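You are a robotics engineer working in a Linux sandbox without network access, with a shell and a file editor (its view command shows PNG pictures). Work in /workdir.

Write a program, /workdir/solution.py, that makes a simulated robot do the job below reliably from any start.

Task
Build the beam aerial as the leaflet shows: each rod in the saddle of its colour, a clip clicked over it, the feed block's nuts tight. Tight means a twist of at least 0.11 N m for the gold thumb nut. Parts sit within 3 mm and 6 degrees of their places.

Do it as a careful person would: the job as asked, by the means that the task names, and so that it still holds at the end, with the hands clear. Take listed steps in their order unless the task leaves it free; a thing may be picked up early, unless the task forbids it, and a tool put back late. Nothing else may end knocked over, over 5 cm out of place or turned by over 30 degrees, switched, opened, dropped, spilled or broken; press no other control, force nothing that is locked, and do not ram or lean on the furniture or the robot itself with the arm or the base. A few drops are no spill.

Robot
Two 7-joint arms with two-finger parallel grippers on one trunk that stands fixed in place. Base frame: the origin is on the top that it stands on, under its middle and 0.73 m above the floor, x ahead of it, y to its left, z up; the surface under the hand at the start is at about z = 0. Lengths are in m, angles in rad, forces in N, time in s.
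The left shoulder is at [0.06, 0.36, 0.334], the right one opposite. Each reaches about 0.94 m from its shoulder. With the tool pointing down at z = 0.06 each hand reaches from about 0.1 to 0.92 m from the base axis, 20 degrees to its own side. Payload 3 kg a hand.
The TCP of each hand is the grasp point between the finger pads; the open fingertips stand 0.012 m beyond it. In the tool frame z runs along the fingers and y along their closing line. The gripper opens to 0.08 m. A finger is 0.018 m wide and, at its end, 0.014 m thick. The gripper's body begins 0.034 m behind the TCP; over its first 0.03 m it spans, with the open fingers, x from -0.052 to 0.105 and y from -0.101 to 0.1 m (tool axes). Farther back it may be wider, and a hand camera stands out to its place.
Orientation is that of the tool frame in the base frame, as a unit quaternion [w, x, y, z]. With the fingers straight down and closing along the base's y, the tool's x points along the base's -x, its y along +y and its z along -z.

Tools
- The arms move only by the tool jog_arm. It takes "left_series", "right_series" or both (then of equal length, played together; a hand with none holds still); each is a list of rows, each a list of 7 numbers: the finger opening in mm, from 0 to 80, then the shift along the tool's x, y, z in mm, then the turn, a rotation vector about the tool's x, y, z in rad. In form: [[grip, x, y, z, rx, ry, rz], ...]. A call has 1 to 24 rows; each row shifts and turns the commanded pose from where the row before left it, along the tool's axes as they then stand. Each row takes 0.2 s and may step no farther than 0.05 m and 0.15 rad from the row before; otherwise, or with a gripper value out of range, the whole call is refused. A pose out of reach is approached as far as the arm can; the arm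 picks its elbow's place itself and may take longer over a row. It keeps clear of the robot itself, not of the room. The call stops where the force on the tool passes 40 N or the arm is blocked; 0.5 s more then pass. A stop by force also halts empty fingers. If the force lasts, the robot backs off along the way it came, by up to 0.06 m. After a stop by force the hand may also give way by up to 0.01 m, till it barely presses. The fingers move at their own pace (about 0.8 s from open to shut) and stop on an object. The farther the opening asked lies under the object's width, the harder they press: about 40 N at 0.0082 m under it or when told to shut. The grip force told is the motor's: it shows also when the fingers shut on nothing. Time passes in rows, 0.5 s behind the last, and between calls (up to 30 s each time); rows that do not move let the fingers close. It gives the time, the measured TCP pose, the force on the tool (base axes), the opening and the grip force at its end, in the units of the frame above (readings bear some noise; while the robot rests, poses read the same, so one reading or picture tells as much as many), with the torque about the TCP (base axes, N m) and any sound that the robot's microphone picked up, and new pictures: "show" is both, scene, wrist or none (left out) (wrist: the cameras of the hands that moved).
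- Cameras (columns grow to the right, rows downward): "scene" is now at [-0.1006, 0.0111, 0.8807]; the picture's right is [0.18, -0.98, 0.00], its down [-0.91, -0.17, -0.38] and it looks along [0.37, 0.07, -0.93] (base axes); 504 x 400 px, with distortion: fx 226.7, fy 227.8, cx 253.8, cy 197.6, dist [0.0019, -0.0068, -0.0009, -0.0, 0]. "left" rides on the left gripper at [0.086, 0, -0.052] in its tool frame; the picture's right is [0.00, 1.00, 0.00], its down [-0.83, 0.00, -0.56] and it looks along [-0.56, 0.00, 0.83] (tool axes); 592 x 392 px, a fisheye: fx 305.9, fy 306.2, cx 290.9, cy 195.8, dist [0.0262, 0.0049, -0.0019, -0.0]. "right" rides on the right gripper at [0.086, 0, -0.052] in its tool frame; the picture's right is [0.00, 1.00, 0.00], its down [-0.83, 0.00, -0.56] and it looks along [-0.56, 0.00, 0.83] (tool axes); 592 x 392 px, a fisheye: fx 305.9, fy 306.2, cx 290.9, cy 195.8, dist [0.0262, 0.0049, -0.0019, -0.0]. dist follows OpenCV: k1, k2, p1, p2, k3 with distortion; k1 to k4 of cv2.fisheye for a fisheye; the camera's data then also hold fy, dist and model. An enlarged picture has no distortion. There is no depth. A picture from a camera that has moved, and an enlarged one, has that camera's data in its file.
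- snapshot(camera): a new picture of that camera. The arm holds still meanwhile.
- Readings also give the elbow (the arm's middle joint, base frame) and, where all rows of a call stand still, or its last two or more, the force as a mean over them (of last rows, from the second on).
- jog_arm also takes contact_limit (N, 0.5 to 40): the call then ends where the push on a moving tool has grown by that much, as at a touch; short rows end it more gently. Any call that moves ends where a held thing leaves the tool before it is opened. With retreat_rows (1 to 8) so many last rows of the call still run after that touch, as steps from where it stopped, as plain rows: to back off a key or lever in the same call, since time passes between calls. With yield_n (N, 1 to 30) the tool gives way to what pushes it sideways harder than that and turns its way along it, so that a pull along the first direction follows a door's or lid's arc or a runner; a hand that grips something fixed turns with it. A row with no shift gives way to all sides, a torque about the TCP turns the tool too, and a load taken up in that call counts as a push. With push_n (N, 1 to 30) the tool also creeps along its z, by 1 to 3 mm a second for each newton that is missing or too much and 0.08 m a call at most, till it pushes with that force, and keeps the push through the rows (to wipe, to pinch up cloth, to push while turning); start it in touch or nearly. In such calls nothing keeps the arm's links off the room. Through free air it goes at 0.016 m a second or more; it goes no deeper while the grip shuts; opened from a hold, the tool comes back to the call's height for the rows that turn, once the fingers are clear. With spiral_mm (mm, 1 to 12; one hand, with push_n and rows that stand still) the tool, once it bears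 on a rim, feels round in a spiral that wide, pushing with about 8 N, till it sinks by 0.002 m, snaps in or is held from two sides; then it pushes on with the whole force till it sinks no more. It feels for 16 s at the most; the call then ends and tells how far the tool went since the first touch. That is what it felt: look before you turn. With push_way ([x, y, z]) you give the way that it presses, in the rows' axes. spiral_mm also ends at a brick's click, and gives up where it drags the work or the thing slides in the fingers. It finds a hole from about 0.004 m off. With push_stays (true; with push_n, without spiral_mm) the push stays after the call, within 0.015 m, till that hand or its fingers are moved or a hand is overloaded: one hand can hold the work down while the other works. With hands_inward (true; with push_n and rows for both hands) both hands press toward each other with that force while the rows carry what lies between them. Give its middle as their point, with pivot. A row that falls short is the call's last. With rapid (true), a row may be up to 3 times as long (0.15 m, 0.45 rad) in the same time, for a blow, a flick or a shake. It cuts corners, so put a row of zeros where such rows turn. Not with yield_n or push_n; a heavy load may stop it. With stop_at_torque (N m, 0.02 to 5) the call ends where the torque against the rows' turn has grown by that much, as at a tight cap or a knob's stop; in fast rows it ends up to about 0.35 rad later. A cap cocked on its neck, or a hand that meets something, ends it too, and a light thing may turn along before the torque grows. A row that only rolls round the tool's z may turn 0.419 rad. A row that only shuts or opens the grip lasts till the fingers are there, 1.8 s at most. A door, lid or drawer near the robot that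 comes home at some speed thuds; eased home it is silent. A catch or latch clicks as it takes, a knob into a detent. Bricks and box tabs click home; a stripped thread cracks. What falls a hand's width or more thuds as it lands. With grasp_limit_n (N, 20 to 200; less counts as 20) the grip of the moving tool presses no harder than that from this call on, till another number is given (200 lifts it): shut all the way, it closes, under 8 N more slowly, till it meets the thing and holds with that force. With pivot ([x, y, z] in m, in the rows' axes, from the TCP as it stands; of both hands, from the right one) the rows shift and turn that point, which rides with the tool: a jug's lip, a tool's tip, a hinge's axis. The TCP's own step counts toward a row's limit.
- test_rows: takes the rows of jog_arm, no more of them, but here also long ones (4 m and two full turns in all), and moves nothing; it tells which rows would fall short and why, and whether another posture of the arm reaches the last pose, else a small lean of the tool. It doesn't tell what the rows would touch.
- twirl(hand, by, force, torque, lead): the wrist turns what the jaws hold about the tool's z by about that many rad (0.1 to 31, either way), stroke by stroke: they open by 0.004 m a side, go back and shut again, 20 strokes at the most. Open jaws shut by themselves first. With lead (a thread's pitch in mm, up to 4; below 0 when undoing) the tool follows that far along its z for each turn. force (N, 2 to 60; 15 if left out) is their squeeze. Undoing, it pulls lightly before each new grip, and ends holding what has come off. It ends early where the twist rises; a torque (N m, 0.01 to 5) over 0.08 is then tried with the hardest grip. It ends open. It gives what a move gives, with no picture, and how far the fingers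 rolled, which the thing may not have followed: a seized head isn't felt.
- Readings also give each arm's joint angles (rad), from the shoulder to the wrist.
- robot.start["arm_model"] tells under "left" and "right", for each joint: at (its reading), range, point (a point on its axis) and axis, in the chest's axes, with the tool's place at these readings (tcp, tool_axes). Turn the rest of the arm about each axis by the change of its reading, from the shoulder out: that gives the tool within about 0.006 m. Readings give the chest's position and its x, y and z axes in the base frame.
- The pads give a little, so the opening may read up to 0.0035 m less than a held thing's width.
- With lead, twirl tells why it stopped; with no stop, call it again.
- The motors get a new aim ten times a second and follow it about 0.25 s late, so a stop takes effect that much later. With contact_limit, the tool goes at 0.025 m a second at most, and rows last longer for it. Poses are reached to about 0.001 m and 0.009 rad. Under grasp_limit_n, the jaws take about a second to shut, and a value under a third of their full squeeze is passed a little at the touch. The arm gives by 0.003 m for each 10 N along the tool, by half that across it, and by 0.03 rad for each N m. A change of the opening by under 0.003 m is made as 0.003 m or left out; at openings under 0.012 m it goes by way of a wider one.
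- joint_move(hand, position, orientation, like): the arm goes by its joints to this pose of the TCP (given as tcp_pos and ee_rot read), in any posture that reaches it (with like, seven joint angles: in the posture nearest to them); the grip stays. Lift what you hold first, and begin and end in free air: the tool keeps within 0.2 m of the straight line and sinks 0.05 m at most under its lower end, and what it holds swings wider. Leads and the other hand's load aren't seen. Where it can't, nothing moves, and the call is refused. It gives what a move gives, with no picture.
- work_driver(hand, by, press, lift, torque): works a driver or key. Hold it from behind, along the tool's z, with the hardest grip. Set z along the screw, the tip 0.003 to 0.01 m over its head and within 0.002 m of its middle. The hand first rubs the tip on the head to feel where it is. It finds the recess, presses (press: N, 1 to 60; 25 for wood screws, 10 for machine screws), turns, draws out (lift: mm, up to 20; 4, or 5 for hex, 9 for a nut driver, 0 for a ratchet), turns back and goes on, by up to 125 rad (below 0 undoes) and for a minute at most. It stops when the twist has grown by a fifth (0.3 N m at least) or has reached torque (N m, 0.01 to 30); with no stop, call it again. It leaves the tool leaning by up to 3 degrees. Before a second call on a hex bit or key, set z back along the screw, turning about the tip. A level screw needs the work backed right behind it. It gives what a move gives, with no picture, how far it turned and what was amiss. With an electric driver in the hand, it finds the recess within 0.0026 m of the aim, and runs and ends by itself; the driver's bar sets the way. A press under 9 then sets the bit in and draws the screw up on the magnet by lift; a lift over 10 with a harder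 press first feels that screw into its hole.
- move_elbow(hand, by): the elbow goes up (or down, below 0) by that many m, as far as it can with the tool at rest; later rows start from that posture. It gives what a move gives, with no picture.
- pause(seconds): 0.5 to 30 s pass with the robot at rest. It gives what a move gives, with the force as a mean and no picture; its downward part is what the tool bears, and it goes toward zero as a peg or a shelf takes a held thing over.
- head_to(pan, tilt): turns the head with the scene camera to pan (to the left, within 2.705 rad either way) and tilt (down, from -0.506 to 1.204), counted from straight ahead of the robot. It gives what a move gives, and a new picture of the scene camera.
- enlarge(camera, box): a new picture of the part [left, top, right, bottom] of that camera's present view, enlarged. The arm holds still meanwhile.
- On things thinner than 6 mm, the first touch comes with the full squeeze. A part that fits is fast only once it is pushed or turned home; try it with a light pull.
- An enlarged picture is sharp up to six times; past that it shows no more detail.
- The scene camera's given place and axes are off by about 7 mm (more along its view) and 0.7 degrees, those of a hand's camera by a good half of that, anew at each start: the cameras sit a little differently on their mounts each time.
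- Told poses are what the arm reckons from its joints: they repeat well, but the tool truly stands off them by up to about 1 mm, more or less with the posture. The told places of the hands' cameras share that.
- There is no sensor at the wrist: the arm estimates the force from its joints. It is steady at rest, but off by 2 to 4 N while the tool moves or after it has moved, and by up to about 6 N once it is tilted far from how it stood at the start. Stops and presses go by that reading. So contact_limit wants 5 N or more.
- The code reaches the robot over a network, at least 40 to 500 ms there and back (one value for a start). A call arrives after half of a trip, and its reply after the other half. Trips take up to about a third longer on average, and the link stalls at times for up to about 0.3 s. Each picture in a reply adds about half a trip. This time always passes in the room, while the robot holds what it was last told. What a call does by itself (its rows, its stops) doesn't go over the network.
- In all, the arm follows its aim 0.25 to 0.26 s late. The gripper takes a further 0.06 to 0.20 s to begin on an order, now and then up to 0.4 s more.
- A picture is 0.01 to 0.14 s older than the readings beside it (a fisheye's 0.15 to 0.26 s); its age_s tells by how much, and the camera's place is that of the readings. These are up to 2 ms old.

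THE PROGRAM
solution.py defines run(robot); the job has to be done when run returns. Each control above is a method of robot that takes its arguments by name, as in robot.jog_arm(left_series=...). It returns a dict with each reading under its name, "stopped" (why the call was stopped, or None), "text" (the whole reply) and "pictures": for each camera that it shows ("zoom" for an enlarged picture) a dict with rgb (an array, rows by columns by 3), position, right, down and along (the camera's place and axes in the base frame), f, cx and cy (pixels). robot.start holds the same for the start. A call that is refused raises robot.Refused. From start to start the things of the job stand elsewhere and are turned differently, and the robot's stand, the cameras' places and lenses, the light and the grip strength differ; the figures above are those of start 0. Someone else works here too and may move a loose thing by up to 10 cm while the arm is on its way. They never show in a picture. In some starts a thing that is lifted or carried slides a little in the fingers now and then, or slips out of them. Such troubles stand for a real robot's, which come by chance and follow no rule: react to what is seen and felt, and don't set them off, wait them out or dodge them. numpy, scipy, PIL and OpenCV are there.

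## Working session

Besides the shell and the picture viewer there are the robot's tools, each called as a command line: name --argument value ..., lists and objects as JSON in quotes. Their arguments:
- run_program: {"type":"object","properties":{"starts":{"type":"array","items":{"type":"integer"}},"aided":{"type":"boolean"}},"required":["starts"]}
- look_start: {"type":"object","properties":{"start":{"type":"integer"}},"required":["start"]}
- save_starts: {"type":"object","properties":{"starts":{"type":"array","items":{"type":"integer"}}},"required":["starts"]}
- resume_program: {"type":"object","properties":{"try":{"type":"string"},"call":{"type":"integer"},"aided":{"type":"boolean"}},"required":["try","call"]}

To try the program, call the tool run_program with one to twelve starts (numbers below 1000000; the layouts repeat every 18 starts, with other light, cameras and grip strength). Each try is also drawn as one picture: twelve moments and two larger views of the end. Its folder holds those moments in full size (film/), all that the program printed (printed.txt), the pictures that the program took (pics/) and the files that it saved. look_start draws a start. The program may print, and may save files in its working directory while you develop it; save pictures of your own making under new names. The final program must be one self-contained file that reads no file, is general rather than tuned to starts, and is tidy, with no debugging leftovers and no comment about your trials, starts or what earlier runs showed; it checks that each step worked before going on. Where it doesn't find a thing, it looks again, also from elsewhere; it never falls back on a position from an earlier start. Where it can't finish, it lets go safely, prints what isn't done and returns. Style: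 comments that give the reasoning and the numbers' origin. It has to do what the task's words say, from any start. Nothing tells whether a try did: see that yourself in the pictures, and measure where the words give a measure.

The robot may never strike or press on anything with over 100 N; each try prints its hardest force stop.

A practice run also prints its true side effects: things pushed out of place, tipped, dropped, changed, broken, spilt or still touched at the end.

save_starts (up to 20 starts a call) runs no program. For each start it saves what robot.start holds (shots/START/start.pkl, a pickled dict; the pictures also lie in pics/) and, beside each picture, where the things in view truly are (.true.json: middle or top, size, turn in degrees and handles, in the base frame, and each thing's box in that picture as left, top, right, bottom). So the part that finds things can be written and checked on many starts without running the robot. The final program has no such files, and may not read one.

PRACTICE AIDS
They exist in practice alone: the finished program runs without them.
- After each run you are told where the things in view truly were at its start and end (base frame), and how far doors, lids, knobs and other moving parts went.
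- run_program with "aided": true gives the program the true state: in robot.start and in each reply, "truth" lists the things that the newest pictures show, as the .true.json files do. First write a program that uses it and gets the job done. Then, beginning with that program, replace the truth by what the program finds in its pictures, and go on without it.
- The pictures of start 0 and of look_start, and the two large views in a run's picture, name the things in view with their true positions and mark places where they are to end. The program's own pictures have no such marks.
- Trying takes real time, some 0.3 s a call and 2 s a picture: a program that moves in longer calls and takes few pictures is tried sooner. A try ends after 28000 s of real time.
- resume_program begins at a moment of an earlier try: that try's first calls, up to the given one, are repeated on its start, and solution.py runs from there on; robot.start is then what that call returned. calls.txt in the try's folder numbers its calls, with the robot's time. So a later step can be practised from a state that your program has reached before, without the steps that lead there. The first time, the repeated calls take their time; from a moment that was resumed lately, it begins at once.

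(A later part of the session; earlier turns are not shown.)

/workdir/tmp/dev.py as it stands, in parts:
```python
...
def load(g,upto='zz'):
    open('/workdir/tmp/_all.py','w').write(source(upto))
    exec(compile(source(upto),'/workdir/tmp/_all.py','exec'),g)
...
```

```bash
cd /workdir; cat src/c_view.py src/d_fit.py; cat tmp/dev.py tmp/base.py tmp/t1.py
```

```text
# ----------------------------------------------------------------------------------------
# Pictures, and fitting a shape's edges to them.
# ----------------------------------------------------------------------------------------

class View:
    """A picture with its camera; fix is the pose of the true camera in the told one."""

    def __init__(self, picture, fix=None):
        self.picture = picture
        axes = np.column_stack([picture[k] for k in ("right", "down", "along")])
        self.told = pose(picture["position"], Rotation.from_matrix(axes).as_matrix())
        self.camera = self.told if fix is None else self.told @ fix
        self.f = np.array([picture["f"], picture.get("fy", picture["f"])])
        self.centre = np.array([picture["cx"], picture["cy"]])
        self.rgb = np.asarray(picture["rgb"])
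        self.size = np.array(self.rgb.shape[1::-1])
        self.smooth = None

    @property
    def eye(self):
        return self.camera[:3, 3]

    def project(self, points):
        local = (points - self.eye) @ self.camera[:3, :3]
        model, k = self.picture.get("model"), self.picture.get("dist")
        if model == "fisheye":
            r = np.maximum(norm(local[..., :2]), 1e-9)
            a = np.minimum(np.arctan2(r, local[..., 2]), 1.5)
            flat = local[..., :2] * (a * np.polyval([*k[::-1], 1], a * a) / r)[..., None]
        else:
            flat = local[..., :2] / np.maximum(local[..., 2:], 1e-4)
            if model:  # The tangential terms move a point by under a pixel and are left out.
                r2 = np.minimum((flat ** 2).sum(-1, keepdims=True), 3)
                flat = flat * np.polyval([k[4], k[1], k[0], 1], r2)
        return flat * self.f + self.centre

    def shows(self, pixels, margin=2):
        return ((pixels >= margin) & (pixels <= self.size - 1 - margin)).all(-1)

    def scale(self, point):
        """Pixels to the metre at that point."""
        across = unit(np.cross(point - self.eye, self.camera[:3, 1]))
        return norm(self.project(point + MM * across) - self.project(point)) / MM

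    def profile(self, pixels):
        """Colours at the pixels, as lightness and two colour differences of like weight."""
        if self.smooth is None:
            mix = np.array([[0.3, 0.5, 0.2], [1.0, -1.0, 0.0], [-0.4, -0.4, 0.8]], np.float32)
            self.smooth = cv2.GaussianBlur(np.log(self.rgb.astype(np.float32) + 25) @ mix.T,
                                           (0, 0), 0.8)
        return cv2.remap(self.smooth, pixels.astype(np.float32), None, cv2.INTER_LINEAR,
                         borderMode=cv2.BORDER_REPLICATE)


def hidden(eye, points, things):
    """Which points the things, pairs of (solids, pose), hide from the eye."""
    out = np.zeros(len(points), bool)
    for solids, T in things:
        back = inverse(T)
        own_eye, own = carry(back, eye), carry(back, points)
        rays = unit(own - own_eye)
        for solid in solids:
            near = ~out & (norm(np.cross(rays, solid.middle - own_eye)) < solid.reach)
            if near.any():
                out[near] = solid.hides(own_eye, own[near])
    return out


def edges_seen(view, solids, T, blockers=()):
    """Points (in the shape's frame) on the edges that the view shows, the edges' normals in
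    the picture, and whether each is on an outline rather than a crease."""
    eye = carry(inverse(T), view.eye)
    found = []
    for solid in solids:
        sight = unit(eye - solid.points)
        front1, front2 = (sight * solid.n1).sum(1) > 0, (sight * solid.n2).sum(1) > 0
        outline = front1 != front2
        crease = front1 & front2 & ((solid.n1 * solid.n2).sum(1) < 0.8)
        out = unit(solid.n1 + solid.n2)
        side = unit(np.cross(solid.along, sight))
        side *= np.sign((side * out).sum(1, keepdims=True))
        points = solid.points + solid.radius * np.where(outline[:, None], side, out)
        keep = (outline | crease) & (np.abs((solid.along * sight).sum(1)) < 0.95)
        found.append(np.column_stack([points, solid.along, side, outline])[keep])
    found = np.vstack(found)
    found = found[view.shows(view.project(carry(T, found[:, :3])), 4)]
    found = found[~hidden(view.eye, carry(T, found[:, :3]), [(solids, T), *blockers])]
    points, along, side, outline = found[:, :3], found[:, 3:6], found[:, 6:9], found[:, 9] > 0
    pixels = view.project(carry(T, points))
    tangent = unit(view.project(carry(T, points + 0.2 * MM * along)) - pixels)
    normals = tangent[:, ::-1] * [1, -1]
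    outward = view.project(carry(T, points + 0.2 * MM * side)) - pixels
    normals *= np.where((normals * outward).sum(1) < 0, -1, 1)[:, None]
    return points, normals, outline


def nudged(T, axes, step):
    """T after a shift and a turn about its own origin, both along the given axes."""
    return pose(T[:3, 3] + axes @ step[:3], turn(*(axes @ step[3:]))[:3, :3] @ T[:3, :3])


class Edges:
    """Where a picture has edges near those of a shape. Offsets are in pixels along the normals."""

    def __init__(self, view, solids, T, axes, spread, blockers, most=600):
        self.view = view
        found = edges_seen(view, solids, T, blockers)
        chosen = np.random.default_rng(0).permutation(len(found[0]))[:most]
        self.points, self.normals, self.outline = (a[chosen] for a in found)
        self.weights = np.where(self.outline, 1.0, 0.6)
        if len(self.points) < 12:
            return
        self.pixels = view.project(carry(T, self.points))
        self.slopes = np.column_stack([self.offsets(nudged(T, axes, 1e-3 * step)) * 1e3
                                       for step in np.diag(spread)])
        self.fine = max(0.9, 0.15 * MM * view.scale(carry(T, self.points.mean(0))))
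        self.reach = int(min(110, np.abs(self.slopes).sum(1).max() + 4 * self.fine))
        steps = np.arange(-self.reach - 2, self.reach + 3)
        line = self.pixels[:, None] + steps[:, None] * self.normals[:, None]
        aside = 1.3 * self.normals[:, None, ::-1] * [1, -1]
        left, middle, right = (view.profile(line + k * aside) for k in (-1, 0, 1))
        colours = (left + middle + right) / 3
        # An edge that crosses the line at a slant changes the colour sideways too: take that off.
        change = norm(colours[:, 2:] - colours[:, :-2]) - 0.6 * norm(right - left)[:, 1:-1]
        before, here, after = change[:, :-2], change[:, 1:-1], change[:, 2:]
        peak = (here >= before) & (here > after) & (here > 0)
        # Grain changes the log colour by about 0.02, a true edge by 0.1 or more.
        self.strength = np.where(peak, here ** 2 / (here ** 2 + 0.07 ** 2), 0).astype(np.float32)
        self.sharp = np.where(peak, here, 0)
        self.places = steps[2:-2] + np.where(
            peak, 0.5 * (after - before) / np.maximum(2 * here - before - after, 1e-6), 0)

    def offsets(self, T):
        return ((self.view.project(carry(T, self.points)) - self.pixels) * self.normals).sum(1)

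    def search(self):
        """The step, in units of the spread, that puts most edges on edges: a cloud of guesses
        is narrowed round the best, while the edges are blurred less and less."""
        rng = np.random.default_rng(0)
        free = norm(self.slopes.T) > 0
        typical = np.sqrt((self.slopes ** 2).sum(1).mean())
        guesses = rng.uniform(-1, 1, (4000, 6)) * free
        rows = np.arange(len(self.points))
        for size in (0.1, 0.06, 0.035, 0.02, 0.01):
            width = max(self.fine, size * typical)
            spill = np.exp(-0.5 * (np.arange(-int(3 * width), int(3 * width) + 1) / width) ** 2)
            table = np.minimum(cv2.filter2D(self.strength, -1, spill[None],
                                            borderType=cv2.BORDER_CONSTANT), 1)
            columns = np.clip(np.rint(guesses @ self.slopes.T) + self.reach, 0, 2 * self.reach)
            scores = table[rows, columns.astype(int)] @ self.weights / self.weights.sum()
            best = guesses[np.argsort(0.01 * (guesses ** 2).sum(1) - scores)[:60]]
            guesses = np.vstack([best, np.repeat(best, 25, 0)
                                 + rng.normal(0, 1.5 * size, (1500, 6)) * free]).clip(-1.1, 1.1)
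        return best[0]

    def match(self, offsets, width):
        """For each point the picture's edge that is strongest and nearest, and its worth."""
        near = np.exp(-0.5 * ((self.places - offsets[:, None]) / width) ** 2)
        rows, columns = np.arange(len(near)), (np.sqrt(self.sharp) * near).argmax(1)
        return self.places[rows, columns], self.strength[rows, columns] * near[rows, columns]


def fit(view, solids, T, spread, axes=np.eye(3), blockers=()):
    """Moves a shape from T onto its edges in the picture, by up to spread (three shifts and
    three turns along the axes). Gives the pose and the share of its outline that was found."""
    spread = np.array(spread, float)
    edges = Edges(view, solids, T, axes, spread, blockers)
    if len(edges.points) < 12:
        return T, 0.0
    start, step = T, edges.search()
    # The search was linear in the step, so take the edges anew where it ended.
    edges = Edges(view, solids, nudged(start, axes, step * spread), axes, spread, blockers)
    if len(edges.points) < 12:
        return T, 0.0
    for width in edges.fine * np.array([3, 2.5, 2, 2, 1.5, 1.5, 1.5]):
        offsets = edges.offsets(nudged(start, axes, step * spread))
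        places, worth = edges.match(offsets, width)
        # Points on one edge err together, so all of them count as about 20 measurements.
        weighted = edges.slopes.T * worth * edges.weights * 20 / len(worth) / edges.fine ** 2
        step = step + np.linalg.solve(weighted @ edges.slopes + 4 * np.eye(6),
                                      weighted @ (places - offsets) - 4 * step)
    T = nudged(start, axes, step * spread)
    worth = edges.match(edges.offsets(T), 2 * edges.fine)[1]
    return T, float(worth[edges.outline].mean()) if edges.outline.any() else 0.0


def calibrate(views, poses, blockers):
    """The true camera's pose in the told one, and the boom's pose, from one hand's views of
    the boom and the boom's pose as fitted in each of them alone."""
    tiny = np.full(6, 1e-4)
    seen = [Edges(v, SHAPES["boom"], T, np.eye(3), tiny, b)
            for v, T, b in zip(views, poses, blockers)]
    matches = [e.match(np.zeros(len(e.points)), 2 * e.fine) for e in seen]
    # How far off things may be: the camera on its mount (about 4 mm and 0.4 degrees in all),
    # the boom (it stands level on the table), and the arm in each view.
    sigma = np.concatenate([[3 * MM] * 3, [0.35 * DEG] * 3,
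                            [10 * MM, 10 * MM, 0.4 * MM, 0.02 * DEG, 0.02 * DEG, 3 * DEG],
                            np.tile([0.25 * MM] * 3 + [0.03 * DEG] * 3, len(views))])
    first = pose(poses[0][:3, 3] * [1, 1, 0], (0, 0, rotvec(poses[0])[2]))

    def unpack(x):
        x = (x * sigma).reshape(-1, 6)
        return pose(x[0, :3], x[0, 3:]), nudged(first, np.eye(3), x[1]), x[2:]

    def misfit(x):
        fix, boom, slack = unpack(x)
        out = [x]
        for e, (places, worth), off in zip(seen, matches, slack):
            T = e.view.camera @ inverse(e.view.told @ fix @ pose(off[:3], off[3:])) @ boom
            out.append((e.offsets(T) - places) / e.fine * np.sqrt(worth * 60 / len(worth)))
        return np.concatenate(out)

    return unpack(least_squares(misfit, np.zeros(len(sigma)), diff_step=None).x)[:2]

import sys,glob,pickle,json,os,time
import numpy as np, cv2
np.set_printoptions(precision=4,suppress=True,linewidth=170)
sys.path.insert(0,'/workdir/tmp')
from sheet import sheet
def source(upto='zz'):
    return ''.join(open(f).read() for f in sorted(glob.glob('/workdir/src/*.py')) if os.path.basename(f)<=upto+'zzz')
def load(g,upto='zz'):
    open('/workdir/tmp/_all.py','w').write(source(upto))
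    exec(compile(source(upto),'/workdir/tmp/_all.py','exec'),g)
def log(run):
    return pickle.load(open(glob.glob(f'/workdir/runs/{run}_*')[0]+'/log.pkl','rb'))
def overlay(g,view,things,k=1,blockers=()):
    im=cv2.resize(view.rgb[...,::-1],None,fx=k,fy=k,interpolation=cv2.INTER_CUBIC).copy()
    for solids,T in things:
        P,n,o=g['edges_seen'](view,solids,T,blockers)
        uv=(view.project(g['carry'](T,P))+0.5)*k-0.5
        for (u,v),oo in zip(uv,o): cv2.circle(im,(int(u*16),int(v*16)),20,(255,0,255) if oo else (255,128,0),-1,cv2.LINE_AA,4)
    return im
import numpy as np, cv2, pickle
from scipy.spatial.transform import Rotation as Rot

def quat_R(q):
    return Rot.from_quat([q[1],q[2],q[3],q[0]]).as_matrix()
def R_quat(R):
    q=Rot.from_matrix(R).as_quat(); return [float(q[3]),float(q[0]),float(q[1]),float(q[2])]
def Rz(a): return Rot.from_rotvec([0,0,a]).as_matrix()
def down(yaw=0.,pitch=0.):
    # yaw 0: tool x = -X, tool y = +Y
    return Rz(yaw)@np.diag([-1.,1.,-1.])@Rot.from_rotvec([0,pitch,0]).as_matrix()
class Bot:
    def __init__(s,robot):
        s.r=robot; s.last=robot.start; s.grip={h:robot.start[h+'_gripper_width']*1000 for h in('left','right')}
        for h in s.grip: s.grip[h]=min(80,s.grip[h])
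        s.log=[]
    def pose(s,h):
        return np.array(s.last[h+'_tcp_pos']),quat_R(s.last[h+'_ee_rot'])
    def rows(s,h,p,R,grip=None,step=0.045,astep=0.14):
        p0,R0=s.pose(h)
        g=s.grip[h] if grip is None else grip
        rv=Rot.from_matrix(R0.T@R).as_rotvec(); d=np.asarray(p)-p0
        n=max(1,int(np.ceil(max(np.linalg.norm(d)/step,np.linalg.norm(rv)/astep))))
        out=[];Rc=R0
        for i in range(n):
            out.append([float(g)]+list(map(float,Rc.T@d/n*1000))+list(map(float,rv/n)))
            Rc=Rc@Rot.from_rotvec(rv/n).as_matrix()
        s.grip[h]=g
        return out
    def move(s,h,p,R,grip=None,step=0.045,**kw):
        rows=s.rows(h,p,R,grip,step)
        for i in range(0,len(rows),24):
            s.last=s.r.jog_arm(**{h+'_series':rows[i:i+24]},**kw)
            if s.last['stopped']: break
        pp,RR=s.pose(h)
        print('move',h,np.round(p,4),'err',np.round((pp-p)*1000,2),np.round(Rot.from_matrix(RR.T@R).as_rotvec(),4),'F',s.last[h+'_force'],'w',s.last[h+'_gripper_width'],s.last['stopped'],'t',s.last['t'])
        return s.last
    def keep(s,r,name=''):
        s.log.append((name,{k:v for k,v in r.items()}))
        return r
    def save(s):
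        pickle.dump(s.log,open('log.pkl','wb'))
CAM_T=np.array([0.086,0,-0.052]); CAM_R=np.array([[0,1,0],[-0.8268,0,-0.5625],[-0.5625,0,0.8268]]).T
def view_pose(target,dist,yaw,tilt):
    """tool pose whose camera looks at target from dist; tilt = lean of the view from straight down"""
    R=down(yaw,0)@Rot.from_rotvec([0,0.5974-tilt,0]).as_matrix()
    along=R@CAM_R[:,2]
    return np.asarray(target)-along*dist-R@CAM_T,R
def project(pic,P):
    d=np.atleast_2d(P)-pic['position']
    x,y,z=d@pic['right'],d@pic['down'],d@pic['along']
    if pic.get('model')=='fisheye':
        r=np.hypot(x,y); th=np.arctan2(r,z); k=pic['dist']
        s=th*(1+k[0]*th**2+k[1]*th**4+k[2]*th**6+k[3]*th**8)/np.maximum(r,1e-12)
        return np.c_[pic['cx']+pic['f']*x*s,pic['cy']+pic['fy']*y*s]
    return np.c_[pic['cx']+pic['f']*x/z,pic['cy']+pic.get('fy',pic['f'])*y/z]
def zoom_at(b,h,P,half,name=''):
    p,R=b.pose(h); C=R@CAM_R
    pic=dict(b.r.start['pictures'][h]); pic.update(position=p+R@CAM_T,right=C[:,0],down=C[:,1],along=C[:,2])
    u,v=project(pic,P)[0]
    box=[int(max(0,u-half)),int(max(0,v-half)),int(min(592,u+half)),int(min(392,v+half))]
    r=b.r.enlarge(camera=h,box=box); r['pose']=b.pose(h); r['hand']=h; r['box']=box; b.keep(r,name); return r
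from dev import *; load(globals())
out={}
for h in HANDS:
    V=[View(r['pictures']['zoom']) for n,r in log('006') if n=='boom' and r['hand']==h]
    B=pose((0.3808,0.007,0),(0,0,-np.pi/2)); Ts=[]
    for v in V:
        T,q=fit(v,SHAPES['boom'],B,[9*MM,9*MM,7*MM,.7*DEG,.7*DEG,1*DEG]); 
        T,q=fit(v,SHAPES['boom'],T,[3*MM,3*MM,3*MM,.7*DEG,.7*DEG,1*DEG]); Ts.append(T); print(T[:3,3],rotvec(T)/DEG,q)
    fix,B=calibrate(V,Ts,[()]*len(V)); print(h,fix[:3,3]/MM,rotvec(fix)/DEG,B[:3,3],rotvec(B)/DEG)
    out[h]=fix,B
    V=[View(v.picture,fix) for v in V]
    print(np.array([np.r_[(T[:2,3]-B[:2,3])/MM,q] for T,q in (fit(v,SHAPES['boom'],B,[2*MM,2*MM,0,0,0,0]) for v in V)]).T)
    if h=='left': ims=[overlay(globals(),V[i],[(SHAPES['boom'],B)]) for i in (1,3,7)]
pickle.dump(out,open('tmp/cal1.pkl','wb'))
L=log('006'); fix=out['right'][0]
P={'clip':pose((0.266,-0.014,0.008),(0,0,-164*DEG))@turn(x=-np.pi/2),'nut':shift(0.246,0.064,0.0065),'blue':pose((0.201,-0.074,0.007),(0,0,104*DEG)),'block':pose((0.436,0.117,0.007),(0,0,-23*DEG))}
P['clip']=pose((0.266,-0.014,0.008),(0,0,-74*DEG))@turn(x=-np.pi/2)
for k,(n,r) in enumerate(L):
    if n in P:
        v=View(r['pictures']['zoom'],fix); T,q=fit(v,SHAPES[n],P[n],[3*MM,3*MM,0,0,0,3*DEG]); print(k,n,T[:3,3],rotvec(T@inverse(P[n]))/DEG,q)
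        if k in (16,17,20,21,22,28,29): ims.append(overlay(globals(),v,[(SHAPES[n],T)]))
sheet(ims[:9],'tmp/a.png',3)
```

```bash
cd /workdir; cat tmp/truth.txt | head -150
```

```text
START 0 [0.4393, 0.5081, 0.3515] [0.5366, 0.0359, 0.3622] [0.185, 1.182] [-0.1006  0.0111  0.8807]
    red aerial rod [0.312, 0.351, 0.007] [0.014, 0.174, 0.014] 81.0 0
    orange aerial rod [0.364, -0.305, 0.007] [0.014, 0.153, 0.014] -81.0 0
    yellow aerial rod [0.112, -0.225, 0.007] [0.014, 0.15, 0.014] 120.0 0
    green aerial rod [0.412, 0.516, 0.007] [0.014, 0.147, 0.014] -46.0 0
    blue aerial rod [0.201, -0.074, 0.007] [0.014, 0.144, 0.014] 104.0 0
    purple aerial rod [0.336, 0.187, 0.007] [0.014, 0.14, 0.014] -174.0 0
    black feed block [0.436, 0.117, 0.007] [0.068, 0.164, 0.014] -23.0 0
    white saddle clip [0.452, 0.314, 0.008] [0.027, 0.016, 0.02] -174.0 90
    white saddle clip [0.355, -0.019, 0.008] [0.027, 0.016, 0.02] -165.0 90
    white saddle clip [0.227, 0.127, 0.008] [0.027, 0.016, 0.02] -116.0 90
    white saddle clip [0.504, -0.056, 0.008] [0.027, 0.016, 0.02] -102.0 90
    white saddle clip [0.267, -0.224, 0.008] [0.027, 0.016, 0.02] -121.0 90
    white saddle clip [0.266, -0.014, 0.008] [0.027, 0.016, 0.02] -164.0 90
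    gold thumb nut [0.347, -0.065, 0.007] [0.018, 0.018, 0.013] 148.0 0
    gold thumb nut [0.246, 0.064, 0.007] [0.018, 0.018, 0.013] 4.0 0
    aerial leaflet [0.648, 0.03, 0.133] [0.42, 0.193, 0.265] -92.0 0
START 1 [0.4383, 0.5193, 0.3787] [0.5126, -0.0281, 0.2798] [0.084, 1.058] [-0.0903  0.0059  0.8888]
    red aerial rod [0.403, 0.483, 0.007] [0.014, 0.174, 0.014] 82.0 0
    orange aerial rod [0.34, -0.334, 0.007] [0.014, 0.153, 0.014] 91.0 0
    yellow aerial rod [0.213, -0.208, 0.007] [0.014, 0.15, 0.014] 89.0 0
    green aerial rod [0.309, 0.417, 0.007] [0.014, 0.147, 0.014] 82.0 0
    blue aerial rod [0.45, -0.225, 0.007] [0.014, 0.144, 0.014] -23.0 0
    purple aerial rod [0.183, 0.29, 0.007] [0.014, 0.14, 0.014] -93.0 0
    black feed block [0.469, 0.134, 0.007] [0.068, 0.164, 0.014] -4.0 0
    white saddle clip [0.241, -0.27, 0.008] [0.027, 0.016, 0.02] 60.0 90
    white saddle clip [0.085, 0.136, 0.008] [0.027, 0.016, 0.02] 121.0 90
    white saddle clip [0.367, 0.164, 0.008] [0.027, 0.016, 0.02] -25.0 90
    white saddle clip [0.42, -0.003, 0.008] [0.027, 0.016, 0.02] 99.0 90
    white saddle clip [0.209, -0.005, 0.008] [0.027, 0.016, 0.02] 125.0 90
    white saddle clip [0.305, -0.282, 0.008] [0.027, 0.016, 0.02] 55.0 90
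    gold thumb nut [0.434, -0.062, 0.007] [0.018, 0.018, 0.013] -151.0 0
    gold thumb nut [0.272, 0.039, 0.007] [0.018, 0.018, 0.013] -31.0 0
    aerial leaflet [0.623, 0.003, 0.133] [0.42, 0.193, 0.265] -91.0 0
START 2 [0.6676, 0.1718, 0.3582] [0.5716, -0.2546, 0.3705] [-0.234, 1.11] [-0.0957 -0.0154  0.8852]
    red aerial rod [0.288, 0.298, 0.007] [0.014, 0.174, 0.014] -79.0 0
    orange aerial rod [0.448, -0.408, 0.007] [0.014, 0.153, 0.014] -87.0 0
    yellow aerial rod [0.347, -0.406, 0.007] [0.014, 0.15, 0.014] 179.0 0
    green aerial rod [0.215, 0.023, 0.007] [0.014, 0.147, 0.014] 95.0 0
    blue aerial rod [0.321, -0.189, 0.007] [0.014, 0.144, 0.014] -159.0 0
    purple aerial rod [0.293, 0.18, 0.007] [0.014, 0.14, 0.014] -137.0 0
    black feed block [0.464, 0.053, 0.007] [0.068, 0.164, 0.014] -91.0 0
    white saddle clip [0.421, -0.118, 0.008] [0.027, 0.016, 0.02] -111.0 90
    white saddle clip [0.135, -0.259, 0.008] [0.027, 0.016, 0.02] -124.0 90
    white saddle clip [0.199, -0.203, 0.008] [0.027, 0.016, 0.02] 51.0 90
    white saddle clip [0.208, -0.385, 0.008] [0.027, 0.016, 0.02] -176.0 90
    white saddle clip [0.531, -0.308, 0.008] [0.027, 0.016, 0.02] 10.0 90
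    white saddle clip [0.274, -0.29, 0.008] [0.027, 0.016, 0.02] -102.0 90
    gold thumb nut [0.172, -0.16, 0.007] [0.018, 0.018, 0.013] -103.0 0
    gold thumb nut [0.344, -0.557, 0.007] [0.018, 0.018, 0.013] -8.0 0
    aerial leaflet [0.667, -0.076, 0.133] [0.42, 0.193, 0.265] -92.0 0
START 3 [0.5716, 0.1847, 0.287] [0.5508, -0.3698, 0.3732] [-0.391, 1.028] [-0.0933 -0.0275  0.8908]
    red aerial rod [0.268, -0.103, 0.007] [0.014, 0.174, 0.014] 13.0 0
    orange aerial rod [0.394, -0.511, 0.007] [0.014, 0.153, 0.014] -91.0 0
    yellow aerial rod [0.246, -0.624, 0.007] [0.014, 0.15, 0.014] 16.0 0
    green aerial rod [0.473, 0.323, 0.007] [0.014, 0.147, 0.014] -169.0 0
    blue aerial rod [0.265, -0.246, 0.007] [0.014, 0.144, 0.014] 92.0 0
    purple aerial rod [0.526, 0.164, 0.007] [0.014, 0.14, 0.014] 175.0 0
    black feed block [0.425, -0.056, 0.007] [0.068, 0.164, 0.014] 5.0 0
    white saddle clip [0.347, -0.077, 0.008] [0.027, 0.016, 0.02] 30.0 90
    white saddle clip [0.31, 0.109, 0.008] [0.027, 0.016, 0.02] 156.0 90
    white saddle clip [0.112, -0.09, 0.008] [0.027, 0.016, 0.02] 152.0 90
    white saddle clip [0.416, 0.089, 0.008] [0.027, 0.016, 0.02] -153.0 90
    white saddle clip [0.273, 0.046, 0.008] [0.027, 0.016, 0.02] 133.0 90
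    white saddle clip [0.323, -0.153, 0.008] [0.027, 0.016, 0.02] 90.0 90
    gold thumb nut [0.396, -0.459, 0.007] [0.018, 0.018, 0.013] 16.0 0
    gold thumb nut [0.225, -0.3, 0.007] [0.018, 0.018, 0.013] 106.0 0
    masking tape [0.68, 0.32, 0.013] [0.112, 0.112, 0.025] -90.0 0
START 4 [0.5049, 0.4823, 0.3416] [0.5262, -0.0386, 0.3078] [-0.016, 1.143] [-0.0966 -0.0009  0.8831]
    red aerial rod [0.37, 0.4, 0.007] [0.014, 0.174, 0.014] -71.0 0
    orange aerial rod [0.116, -0.134, 0.007] [0.014, 0.153, 0.014] -6.0 0
    yellow aerial rod [0.208, -0.194, 0.007] [0.014, 0.15, 0.014] 151.0 0
    green aerial rod [0.179, 0.187, 0.007] [0.014, 0.147, 0.014] -80.0 0
    blue aerial rod [0.276, -0.338, 0.007] [0.014, 0.144, 0.014] -62.0 0
    purple aerial rod [0.306, 0.223, 0.007] [0.014, 0.14, 0.014] -27.0 0
    black feed block [0.439, -0.058, 0.007] [0.068, 0.164, 0.014] 166.0 0
    white saddle clip [0.513, 0.075, 0.008] [0.027, 0.016, 0.02] -85.0 90
    white saddle clip [0.226, -0.025, 0.008] [0.027, 0.016, 0.02] 146.0 90
    white saddle clip [0.396, 0.312, 0.008] [0.027, 0.016, 0.02] 115.0 90
    white saddle clip [0.344, 0.074, 0.008] [0.027, 0.016, 0.02] 28.0 90
    white saddle clip [0.236, 0.036, 0.008] [0.027, 0.016, 0.02] 132.0 90
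    white saddle clip [0.367, -0.253, 0.008] [0.027, 0.016, 0.02] -177.0 90
    gold thumb nut [0.312, -0.035, 0.007] [0.018, 0.018, 0.013] -111.0 0
    gold thumb nut [0.287, -0.165, 0.007] [0.018, 0.018, 0.013] 8.0 0
    aerial leaflet [0.677, 0.02, 0.133] [0.42, 0.193, 0.265] -90.0 0
START 5 [0.5998, 0.1898, 0.3367] [0.5463, -0.2745, 0.2949] [-0.325, 0.993] [-0.0894 -0.0238  0.8934]
    red aerial rod [0.496, 0.278, 0.007] [0.014, 0.174, 0.014] -148.0 0
    orange aerial rod [0.452, -0.437, 0.007] [0.014, 0.153, 0.014] -62.0 0
    yellow aerial rod [0.381, -0.566, 0.007] [0.014, 0.15, 0.014] -121.0 0
    green aerial rod [0.329, 0.302, 0.007] [0.014, 0.147, 0.014] 45.0 0
    purple aerial rod [0.292, 0.093, 0.007] [0.014, 0.14, 0.014] 167.0 0
    black feed block [0.438, -0.069, 0.007] [0.068, 0.164, 0.014] -2.0 0
    white saddle clip [0.138, 0.058, 0.008] [0.027, 0.016, 0.02] -74.0 90
    white saddle clip [0.121, -0.129, 0.008] [0.027, 0.016, 0.02] 134.0 90
    white saddle clip [0.253, -0.323, 0.008] [0.027, 0.016, 0.02] 70.0 90
    white saddle clip [0.535, -0.075, 0.008] [0.027, 0.016, 0.02] 139.0 90
    white saddle clip [0.449, -0.221, 0.008] [0.027, 0.016, 0.02] 0.0 90
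    white saddle clip [0.288, -0.263, 0.008] [0.027, 0.016, 0.02] -120.0 90
    gold thumb nut [0.319, -0.057, 0.007] [0.018, 0.018, 0.013] 6.0 0
    aerial leaflet [0.677, -0.08, 0.133] [0.42, 0.193, 0.265] -90.0 0
    masking tape [0.68, 0.42, 0.013] [0.112, 0.112, 0.025] -90.0 0
    tape measure [0.69, -0.56, 0.033] [0.072, 0.032, 0.067] -120.0 1
START 6 [0.4883, 0.4876, 0.3435] [0.5245, -0.0172, 0.3137] [-0.175, 1.18] [-0.1004 -0.0105  0.8808]
    red aerial rod [0.412, 0.315, 0.007] [0.014, 0.174, 0.014] 76.0 0
    orange aerial rod [0.403, -0.483, 0.007] [0.014, 0.153, 0.014] 81.0 0
    yellow aerial rod [0.373, -0.29, 0.007] [0.014, 0.15, 0.014] -31.0 0
    green aerial rod [0.487, 0.252, 0.007] [0.014, 0.147, 0.014] -84.0 0
    blue aerial rod [0.271, -0.057, 0.007] [0.014, 0.144, 0.014] 88.0 0
    purple aerial rod [0.098, 0.097, 0.007] [0.014, 0.14, 0.014] -71.0 0
    black feed block [0.36, 0.041, 0.007] [0.068, 0.164, 0.014] -121.0 0
    white saddle clip [0.132, 0.252, 0.008] [0.027, 0.016, 0.02] -36.0 90
    white saddle clip [0.231, 0.22, 0.008] [0.027, 0.016, 0.02] -18.0 90
    white saddle clip [0.301, 0.246, 0.008] [0.027, 0.016, 0.02] 166.0 90
    white saddle clip [0.193, -0.224, 0.008] [0.027, 0.016, 0.02] -123.0 90
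    white saddle clip [0.126, 0.022, 0.008] [0.027, 0.016, 0.02] -109.0 90
    white saddle clip [0.169, -0.097, 0.008] [0.027, 0.016, 0.02] -174.0 90
    gold thumb nut [0.386, -0.098, 0.007] [0.018, 0.018, 0.013] 168.0 0
    gold thumb nut [0.435, -0.139, 0.007] [0.018, 0.018, 0.013] -9.0 0
    aerial leaflet [0.586, -0.04, 0.133] [0.42, 0.193, 0.265] -87.0 0
START 7 [0.4946, 0.1668, 0.3685] [0.4796, -0.2197, 0.2859] [-0.112, 1.089] [-0.0927 -0.0076  0.8866]
    red aerial rod [0.214, 0.17, 0.007] [0.014, 0.174, 0.014] 134.0 0
    orange aerial rod [0.422, -0.475, 0.007] [0.014, 0.153, 0.014] -42.0 0
    yellow aerial rod [0.638, -0.348, 0.007] [0.014, 0.15, 0.014] 63.0 0
    green aerial rod [0.126, 0.241, 0.007] [0.014, 0.147, 0.014] 135.0 0
    blue aerial rod [0.218, -0.342, 0.007] [0.014, 0.144, 0.014] 47.0 0
    purple aerial rod [0.126, -0.024, 0.007] [0.014, 0.14, 0.014] 111.0 0
    black feed block [0.274, -0.089, 0.007] [0.068, 0.164, 0.014] -130.0 0
    white saddle clip [0.18, -0.184, 0.008] [0.027, 0.016, 0.02] -29.0 90
    white saddle clip [0.425, -0.074, 0.008] [0.027, 0.016, 0.02] 68.0 90
    white saddle clip [0.345, -0.011, 0.008] [0.027, 0.016, 0.02] 158.0 90
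    white saddle clip [0.391, -0.264, 0.008] [0.027, 0.016, 0.02] -149.0 90
    white saddle clip [0.288, -0.271, 0.008] [0.027, 0.016, 0.02] -93.0 90
    white saddle clip [0.746, -0.203, 0.008] [0.027, 0.016, 0.02] -160.0 90
    gold thumb nut [0.574, -0.226, 0.007] [0.018, 0.018, 0.013] 122.0 0
    gold thumb nut [0.458, -0.037, 0.007] [0.018, 0.018, 0.013] -35.0 0
    aerial leaflet [0.563, 0.077, 0.133] [0.42, 0.193, 0.265] -40.0 0
START 8 [0.5531, 0.338, 0.3742] [0.5075, -0.1652, 0.3066] [-0.288, 1.066] [-0.0936 -0.0197  0.8882]
    red aerial rod [0.534, 0.202, 0.007] [0.014, 0.174, 0.014] 27.0 0
    orange aerial rod [0.223, -0.511, 0.007] [0.014, 0.153, 0.014] 138.0 0
    yellow aerial rod [0.455, -0.2, 0.007] [0.014, 0.15, 0.014] -19.0 0
    green aerial rod [0.321, 0.17, 0.007] [0.014, 0.147, 0.014] 80.0 0
    blue aerial rod [0.328, -0.395, 0.007] [0.014, 0.144, 0.014] 7.0 0
    purple aerial rod [0.2, -0.059, 0.007] [0.014, 0.14, 0.014] -29.0 0
    black feed block [0.473, 0.042, 0.007] [0.068, 0.164, 0.014] -111.0 0
    white saddle clip [0.299, 0.09, 0.008] [0.027, 0.016, 0.02] 68.0 90
    white saddle clip [0.077, -0.234, 0.008] [0.027, 0.016, 0.02] -66.0 90
    white saddle clip [0.189, 0.058, 0.008] [0.027, 0.016, 0.02] -55.0 90
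    white saddle clip [0.229, -0.174, 0.008] [0.027, 0.016, 0.02] 4.0 90
    white saddle clip [0.148, -0.268, 0.008] [0.027, 0.016, 0.02] -6.0 90
    white saddle clip [0.345, -0.119, 0.008] [0.027, 0.016, 0.02] -135.0 90
```

View /workdir/start0/pics/000_scene.png

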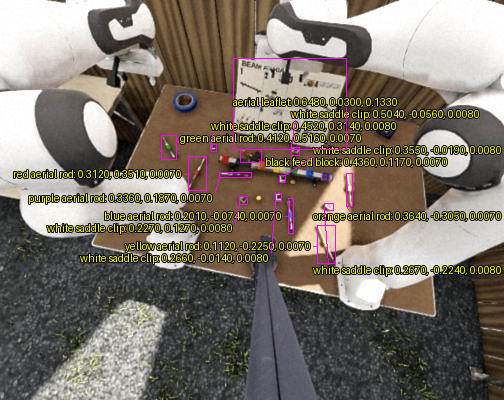

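View /workdir/tmp/a.png

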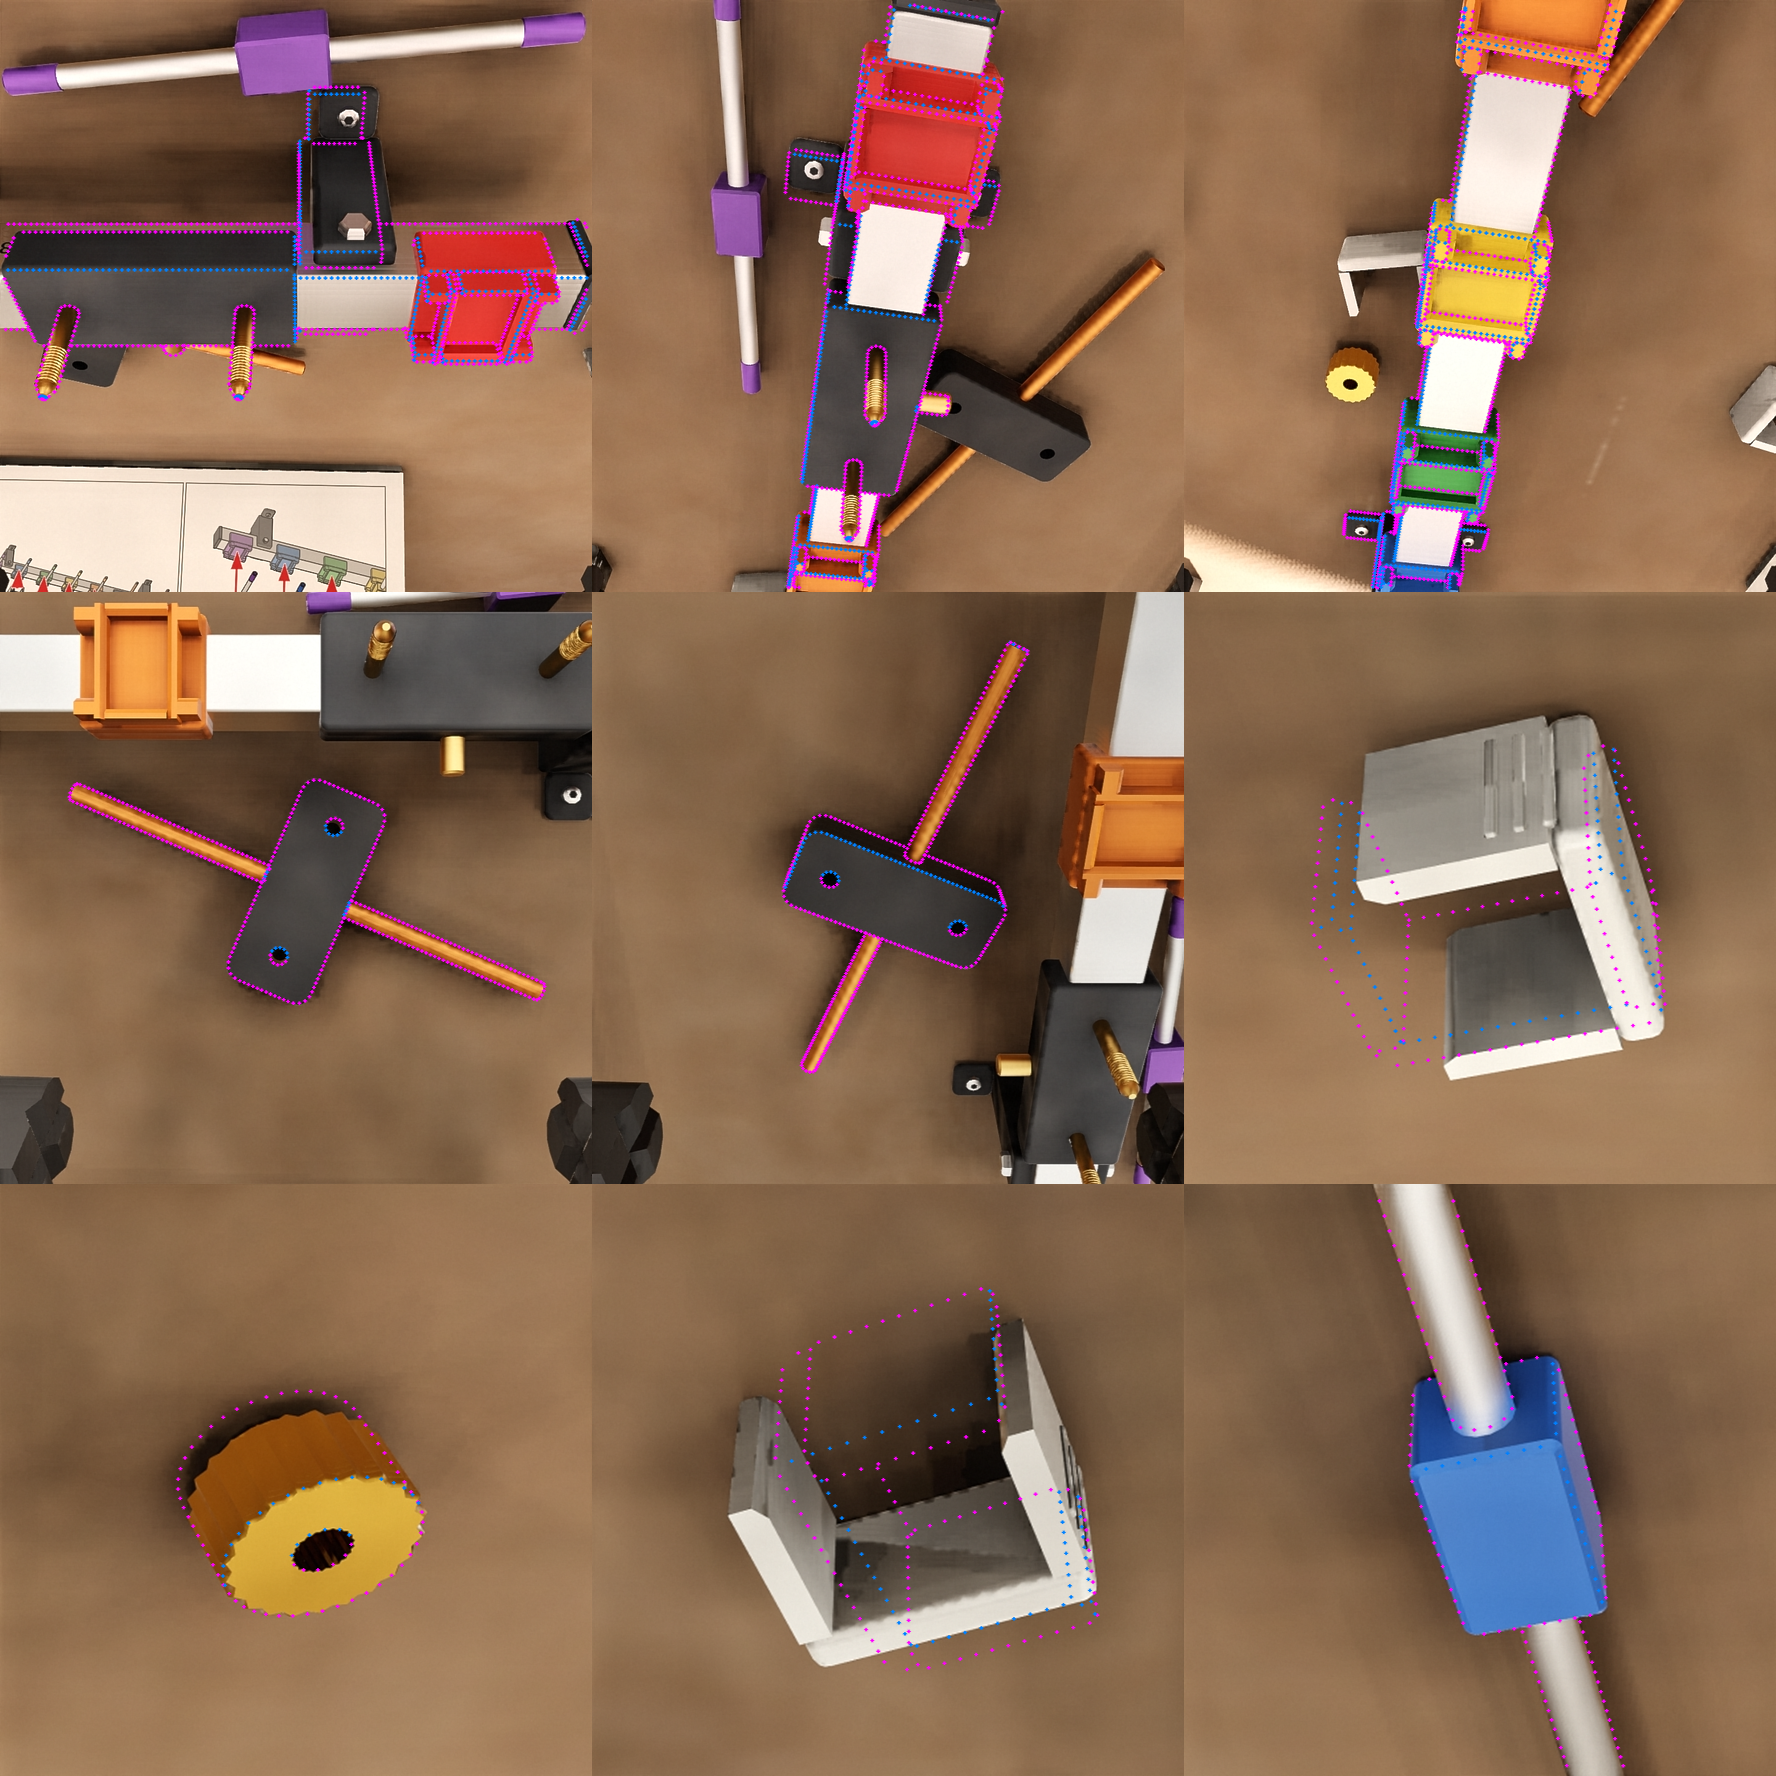

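```bash
cd /workdir; cat solution.py | tail -40; cat tmp/sheet.py; ls runs/004_start0/pics | head -100; python3 -c "
import pickle
s=pickle.load(open('shots/0/start.pkl','rb'))
print({k:(v if k not in('pictures','text') else '...') for k,v in s.items()})
print(s['text'])
"
```

```text
    x,y,z=d@pic['right'],d@pic['down'],d@pic['along']
    if pic.get('model')=='fisheye':
        r=np.hypot(x,y); th=np.arctan2(r,z); k=pic['dist']
        s=th*(1+k[0]*th**2+k[1]*th**4+k[2]*th**6+k[3]*th**8)/np.maximum(r,1e-12)
        return np.c_[pic['cx']+pic['f']*x*s,pic['cy']+pic['fy']*y*s]
    return np.c_[pic['cx']+pic['f']*x/z,pic['cy']+pic.get('fy',pic['f'])*y/z]
def zoom_at(b,h,P,half,name=''):
    p,R=b.pose(h); C=R@CAM_R
    pic=dict(b.r.start['pictures'][h]); pic.update(position=p+R@CAM_T,right=C[:,0],down=C[:,1],along=C[:,2])
    u,v=project(pic,P)[0]
    box=[int(max(0,u-half)),int(max(0,v-half)),int(min(592,u+half)),int(min(392,v+half))]
    r=b.r.enlarge(camera=h,box=box); r['pose']=b.pose(h); r['hand']=h; r['box']=box; b.keep(r,name); return r
def run(robot):
    b=Bot(robot)
    def look(h,P,dist,yaw,tilt,half,name):
        p,R=view_pose(np.array(P),dist,yaw,tilt); b.move(h,p,R)
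        b.last=robot.jog_arm(**{h+'_series':[[80,0,0,0,0,0,0]]})
        for hf in np.atleast_1d(half): zoom_at(b,h,P,int(hf),name)
    h='right'
    b.move(h,[0.35,0.0,0.30],down())
    for y in (-0.17,-0.06,0.06,0.19):
        for yaw,tilt in ((0,0.1),(0,0.85),(1.2,0.6),(-1.2,0.6)):
            if y>0.1 and yaw<0: continue
            look(h,[0.381,y,0.055],0.17,yaw,tilt,125,'boom')
    look(h,[0.381,0.0,0.055],0.3,0,0.4,190,'boom')
    look(h,[0.436,0.117,0.007],0.2,0,0.0,130,'block')
    look(h,[0.436,0.117,0.007],0.2,1.57,0.5,130,'block')
    look(h,[0.30,0.0,0.007],0.3,0,0.5,[],'')
    for yaw,tilt in ((0,0.0),(0,0.8),(1.5,0.7),(-1.3,0.7)):
        look(h,[0.266,-0.014,0.008],0.16,yaw,tilt,50,'clip')
        zoom_at(b,h,[0.246,0.064,0.007],45,'nut')
    for yaw,tilt in ((0,0.0),(0,0.7),(1.5,0.7)):
        look(h,[0.201,-0.074,0.007],0.17,yaw,tilt,[50,150],'blue')
    b.move(h,[0.35,-0.3,0.3],down())
    h='left'
    b.move(h,[0.35,0.3,0.3],down())
    for y in (0.19,0.0):
        for yaw,tilt in ((0,0.1),(0,0.85),(0.8,0.6),(-1.4,0.6)):
            look(h,[0.381,y,0.055],0.17,yaw,tilt,125,'boom')
    b.save()
import sys,cv2,numpy as np,glob,os
def sheet(ims,out,cols=3,size=None,labels=None):
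    H=max(i.shape[0] for i in ims); W=max(i.shape[1] for i in ims)
    t=[]
    for k,i in enumerate(ims):
        c=np.zeros((H,W,3),np.uint8); c[:i.shape[0],:i.shape[1]]=i
        if size: c=cv2.resize(c,(size,int(size*H/W)),interpolation=cv2.INTER_AREA)
        if labels: cv2.putText(c,str(labels[k]),(3,16),0,0.55,(0,255,255),2)
        t.append(c)
    while len(t)%cols: t.append(np.zeros_like(t[0]))
    cv2.imwrite(out,np.vstack([np.hstack(t[i:i+cols]) for i in range(0,len(t),cols)]))
if __name__=='__main__':
    run=glob.glob(f'/workdir/runs/{sys.argv[1]}_*')[0]; fs=sorted(glob.glob(run+'/pics/*.png'))
    a,b,cols=int(sys.argv[2]),int(sys.argv[3]),int(sys.argv[4]); size=int(sys.argv[5]) if len(sys.argv)>5 else None
    fs=fs[a:b]; print([os.path.basename(f) for f in fs])
    sheet([cv2.imread(f) for f in fs],'/workdir/tmp/a.png',cols,size,[os.path.basename(f)[:-4] for f in fs])
000_left.json
000_left.png
000_right.json
000_right.png
000_scene.json
000_scene.png
003_zoom.json
003_zoom.png
006_zoom.json
006_zoom.png
007_zoom.json
007_zoom.png
009_zoom.json
009_zoom.png
012_zoom.json
012_zoom.png
013_zoom.json
013_zoom.png
015_zoom.json
015_zoom.png
018_zoom.json
018_zoom.png
019_zoom.json
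019_zoom.png
022_zoom.json
022_zoom.png
025_zoom.json
025_zoom.png
027_zoom.json
027_zoom.png
031_zoom.json
031_zoom.png
032_zoom.json
032_zoom.png
033_zoom.json
033_zoom.png
035_zoom.json
035_zoom.png
036_zoom.json
036_zoom.png
038_zoom.json
038_zoom.png
042_zoom.json
042_zoom.png
{'stopped': None, 'text': '...', 't': 0.0, 'left_tcp_pos': [0.4393, 0.5081, 0.3515], 'left_ee_rot': [0.0, 0.0, 1.0, 0.0], 'left_force': [0.0, 0.0, 0.0], 'left_moment': [0.0, 0.0, 0.0], 'left_gripper_width': 0.0801, 'left_gripper_force': 0.0, 'left_joint angles': [-0.379, -0.445, 0.007, 2.475, 0.003, 1.112, -0.374], 'left_elbow': [0.003, 0.3369, 0.655], 'right_tcp_pos': [0.5366, 0.0359, 0.3622], 'right_ee_rot': [0.0, 0.0, 1.0, 0.001], 'right_force': [0.0, 0.0, 0.0], 'right_moment': [0.0, 0.0, 0.0], 'right_gripper_width': 0.0801, 'right_gripper_force': 0.1, 'right_joint angles': [0.616, 0.199, 0.084, 1.733, -0.017, 1.21, 0.703], 'right_elbow': [0.1731, -0.272, 0.6281], 'chest position': [0.0001, -0.0, 0.3339], 'chest axes': [[1.0, 0.0004, 0.0], [-0.0004, 1.0, 0.0], [0.0, 0.0, 1.0]], 'head pan, tilt': [0.185, 1.182], 'pictures': '...', 'arm_model': {'left': {'at': [-0.37856, -0.44419, 0.00611, 2.47418, 0.00297, 1.11143, -0.3742], 'range': [[-2.86234, 2.86234], [-1.72788, 1.72788], [-2.86234, 2.86234], [0.10472, 3.03687], [-2.86234, 2.86234], [-0.57596, 3.12414], [-3.64774, 2.07694]], 'point': [[0.06, 0.36, 0.0], [0.06, 0.36, 0.0], [-0.0662, 0.3098, 0.2854], [0.0032, 0.3369, 0.3208], [0.3577, 0.4758, 0.2246], [0.3577, 0.4758, 0.2246], [0.4396, 0.508, 0.1176]], 'axis': [[0.0, 0.0, -1.0], [-0.3696, 0.9292, 0.0], [0.3993, 0.1588, -0.9029], [-0.3644, 0.9313, 0.0027], [-0.8343, -0.3277, 0.4433], [-0.3656, 0.9308, -0.0001], [-0.0001, 0.0, 1.0]], 'slides': [False, False, False, False, False, False, False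], 'tcp': [0.4397, 0.508, 0.0176], 'tool_axes': [[-1.0, -0.0001, -0.0001], [-0.0001, 1.0, 0.0], [0.0001, 0.0, -1.0]]}, 'right': {'at': [0.6168, 0.19879, 0.08308, 1.73398, -0.01658, 1.20882, 0.70389], 'range': [[-2.86234, 2.86234], [-1.72788, 1.72788], [-2.86234, 2.86234], [0.10472, 3.03687], [-2.86234, 2.86234], [-0.57596, 3.12414], [-3.64774, 2.07694]], 'point': [[0.06, -0.36, 0.0], [0.06, -0.36, 0.0], [0.1109, -0.3239, 0.3098], [0.1727, -0.2717, 0.2936], [0.4695, -0.0213, 0.235], [0.4695, -0.0213, 0.235], [0.5366, 0.0358, 0.1281]], 'axis': [[0.0, 0.0, 1.0], [-0.5784, 0.8157, 0.0], [0.1611, 0.1142, 0.9803], [-0.6428, 0.7658, 0.0164], [0.7128, 0.6059, -0.3534], [-0.6474, 0.7621, 0.0008], [0.0001, 0.0012, -1.0]], 'slides': [False, False, False, False, False, False, False], 'tcp': [0.5366, 0.0359, 0.0281], 'tool_axes': [[-1.0, -0.0003, -0.0001], [-0.0003, 1.0, 0.0012], [0.0001, 0.0012, -1.0]]}}}
t: 0.0
left_tcp_pos: [0.4393, 0.5081, 0.3515]
left_ee_rot: [0.0, 0.0, 1.0, 0.0]
left_force: [0.0, 0.0, 0.0]
left_moment: [0.0, 0.0, 0.0]
left_gripper_width: 0.0801
left_gripper_force: 0.0
left_joint angles: [-0.379, -0.445, 0.007, 2.475, 0.003, 1.112, -0.374]
left_elbow: [0.003, 0.3369, 0.655]
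right_tcp_pos: [0.5366, 0.0359, 0.3622]
right_ee_rot: [0.0, 0.0, 1.0, 0.001]
right_force: [0.0, 0.0, 0.0]
right_moment: [0.0, 0.0, 0.0]
right_gripper_width: 0.0801
right_gripper_force: 0.1
right_joint angles: [0.616, 0.199, 0.084, 1.733, -0.017, 1.21, 0.703]
right_elbow: [0.1731, -0.272, 0.6281]
chest position: [0.0001, -0.0, 0.3339]
chest axes: [[1.0, 0.0004, 0.0], [-0.0004, 1.0, 0.0], [0.0, 0.0, 1.0]]
head pan, tilt: [0.185, 1.182]
```

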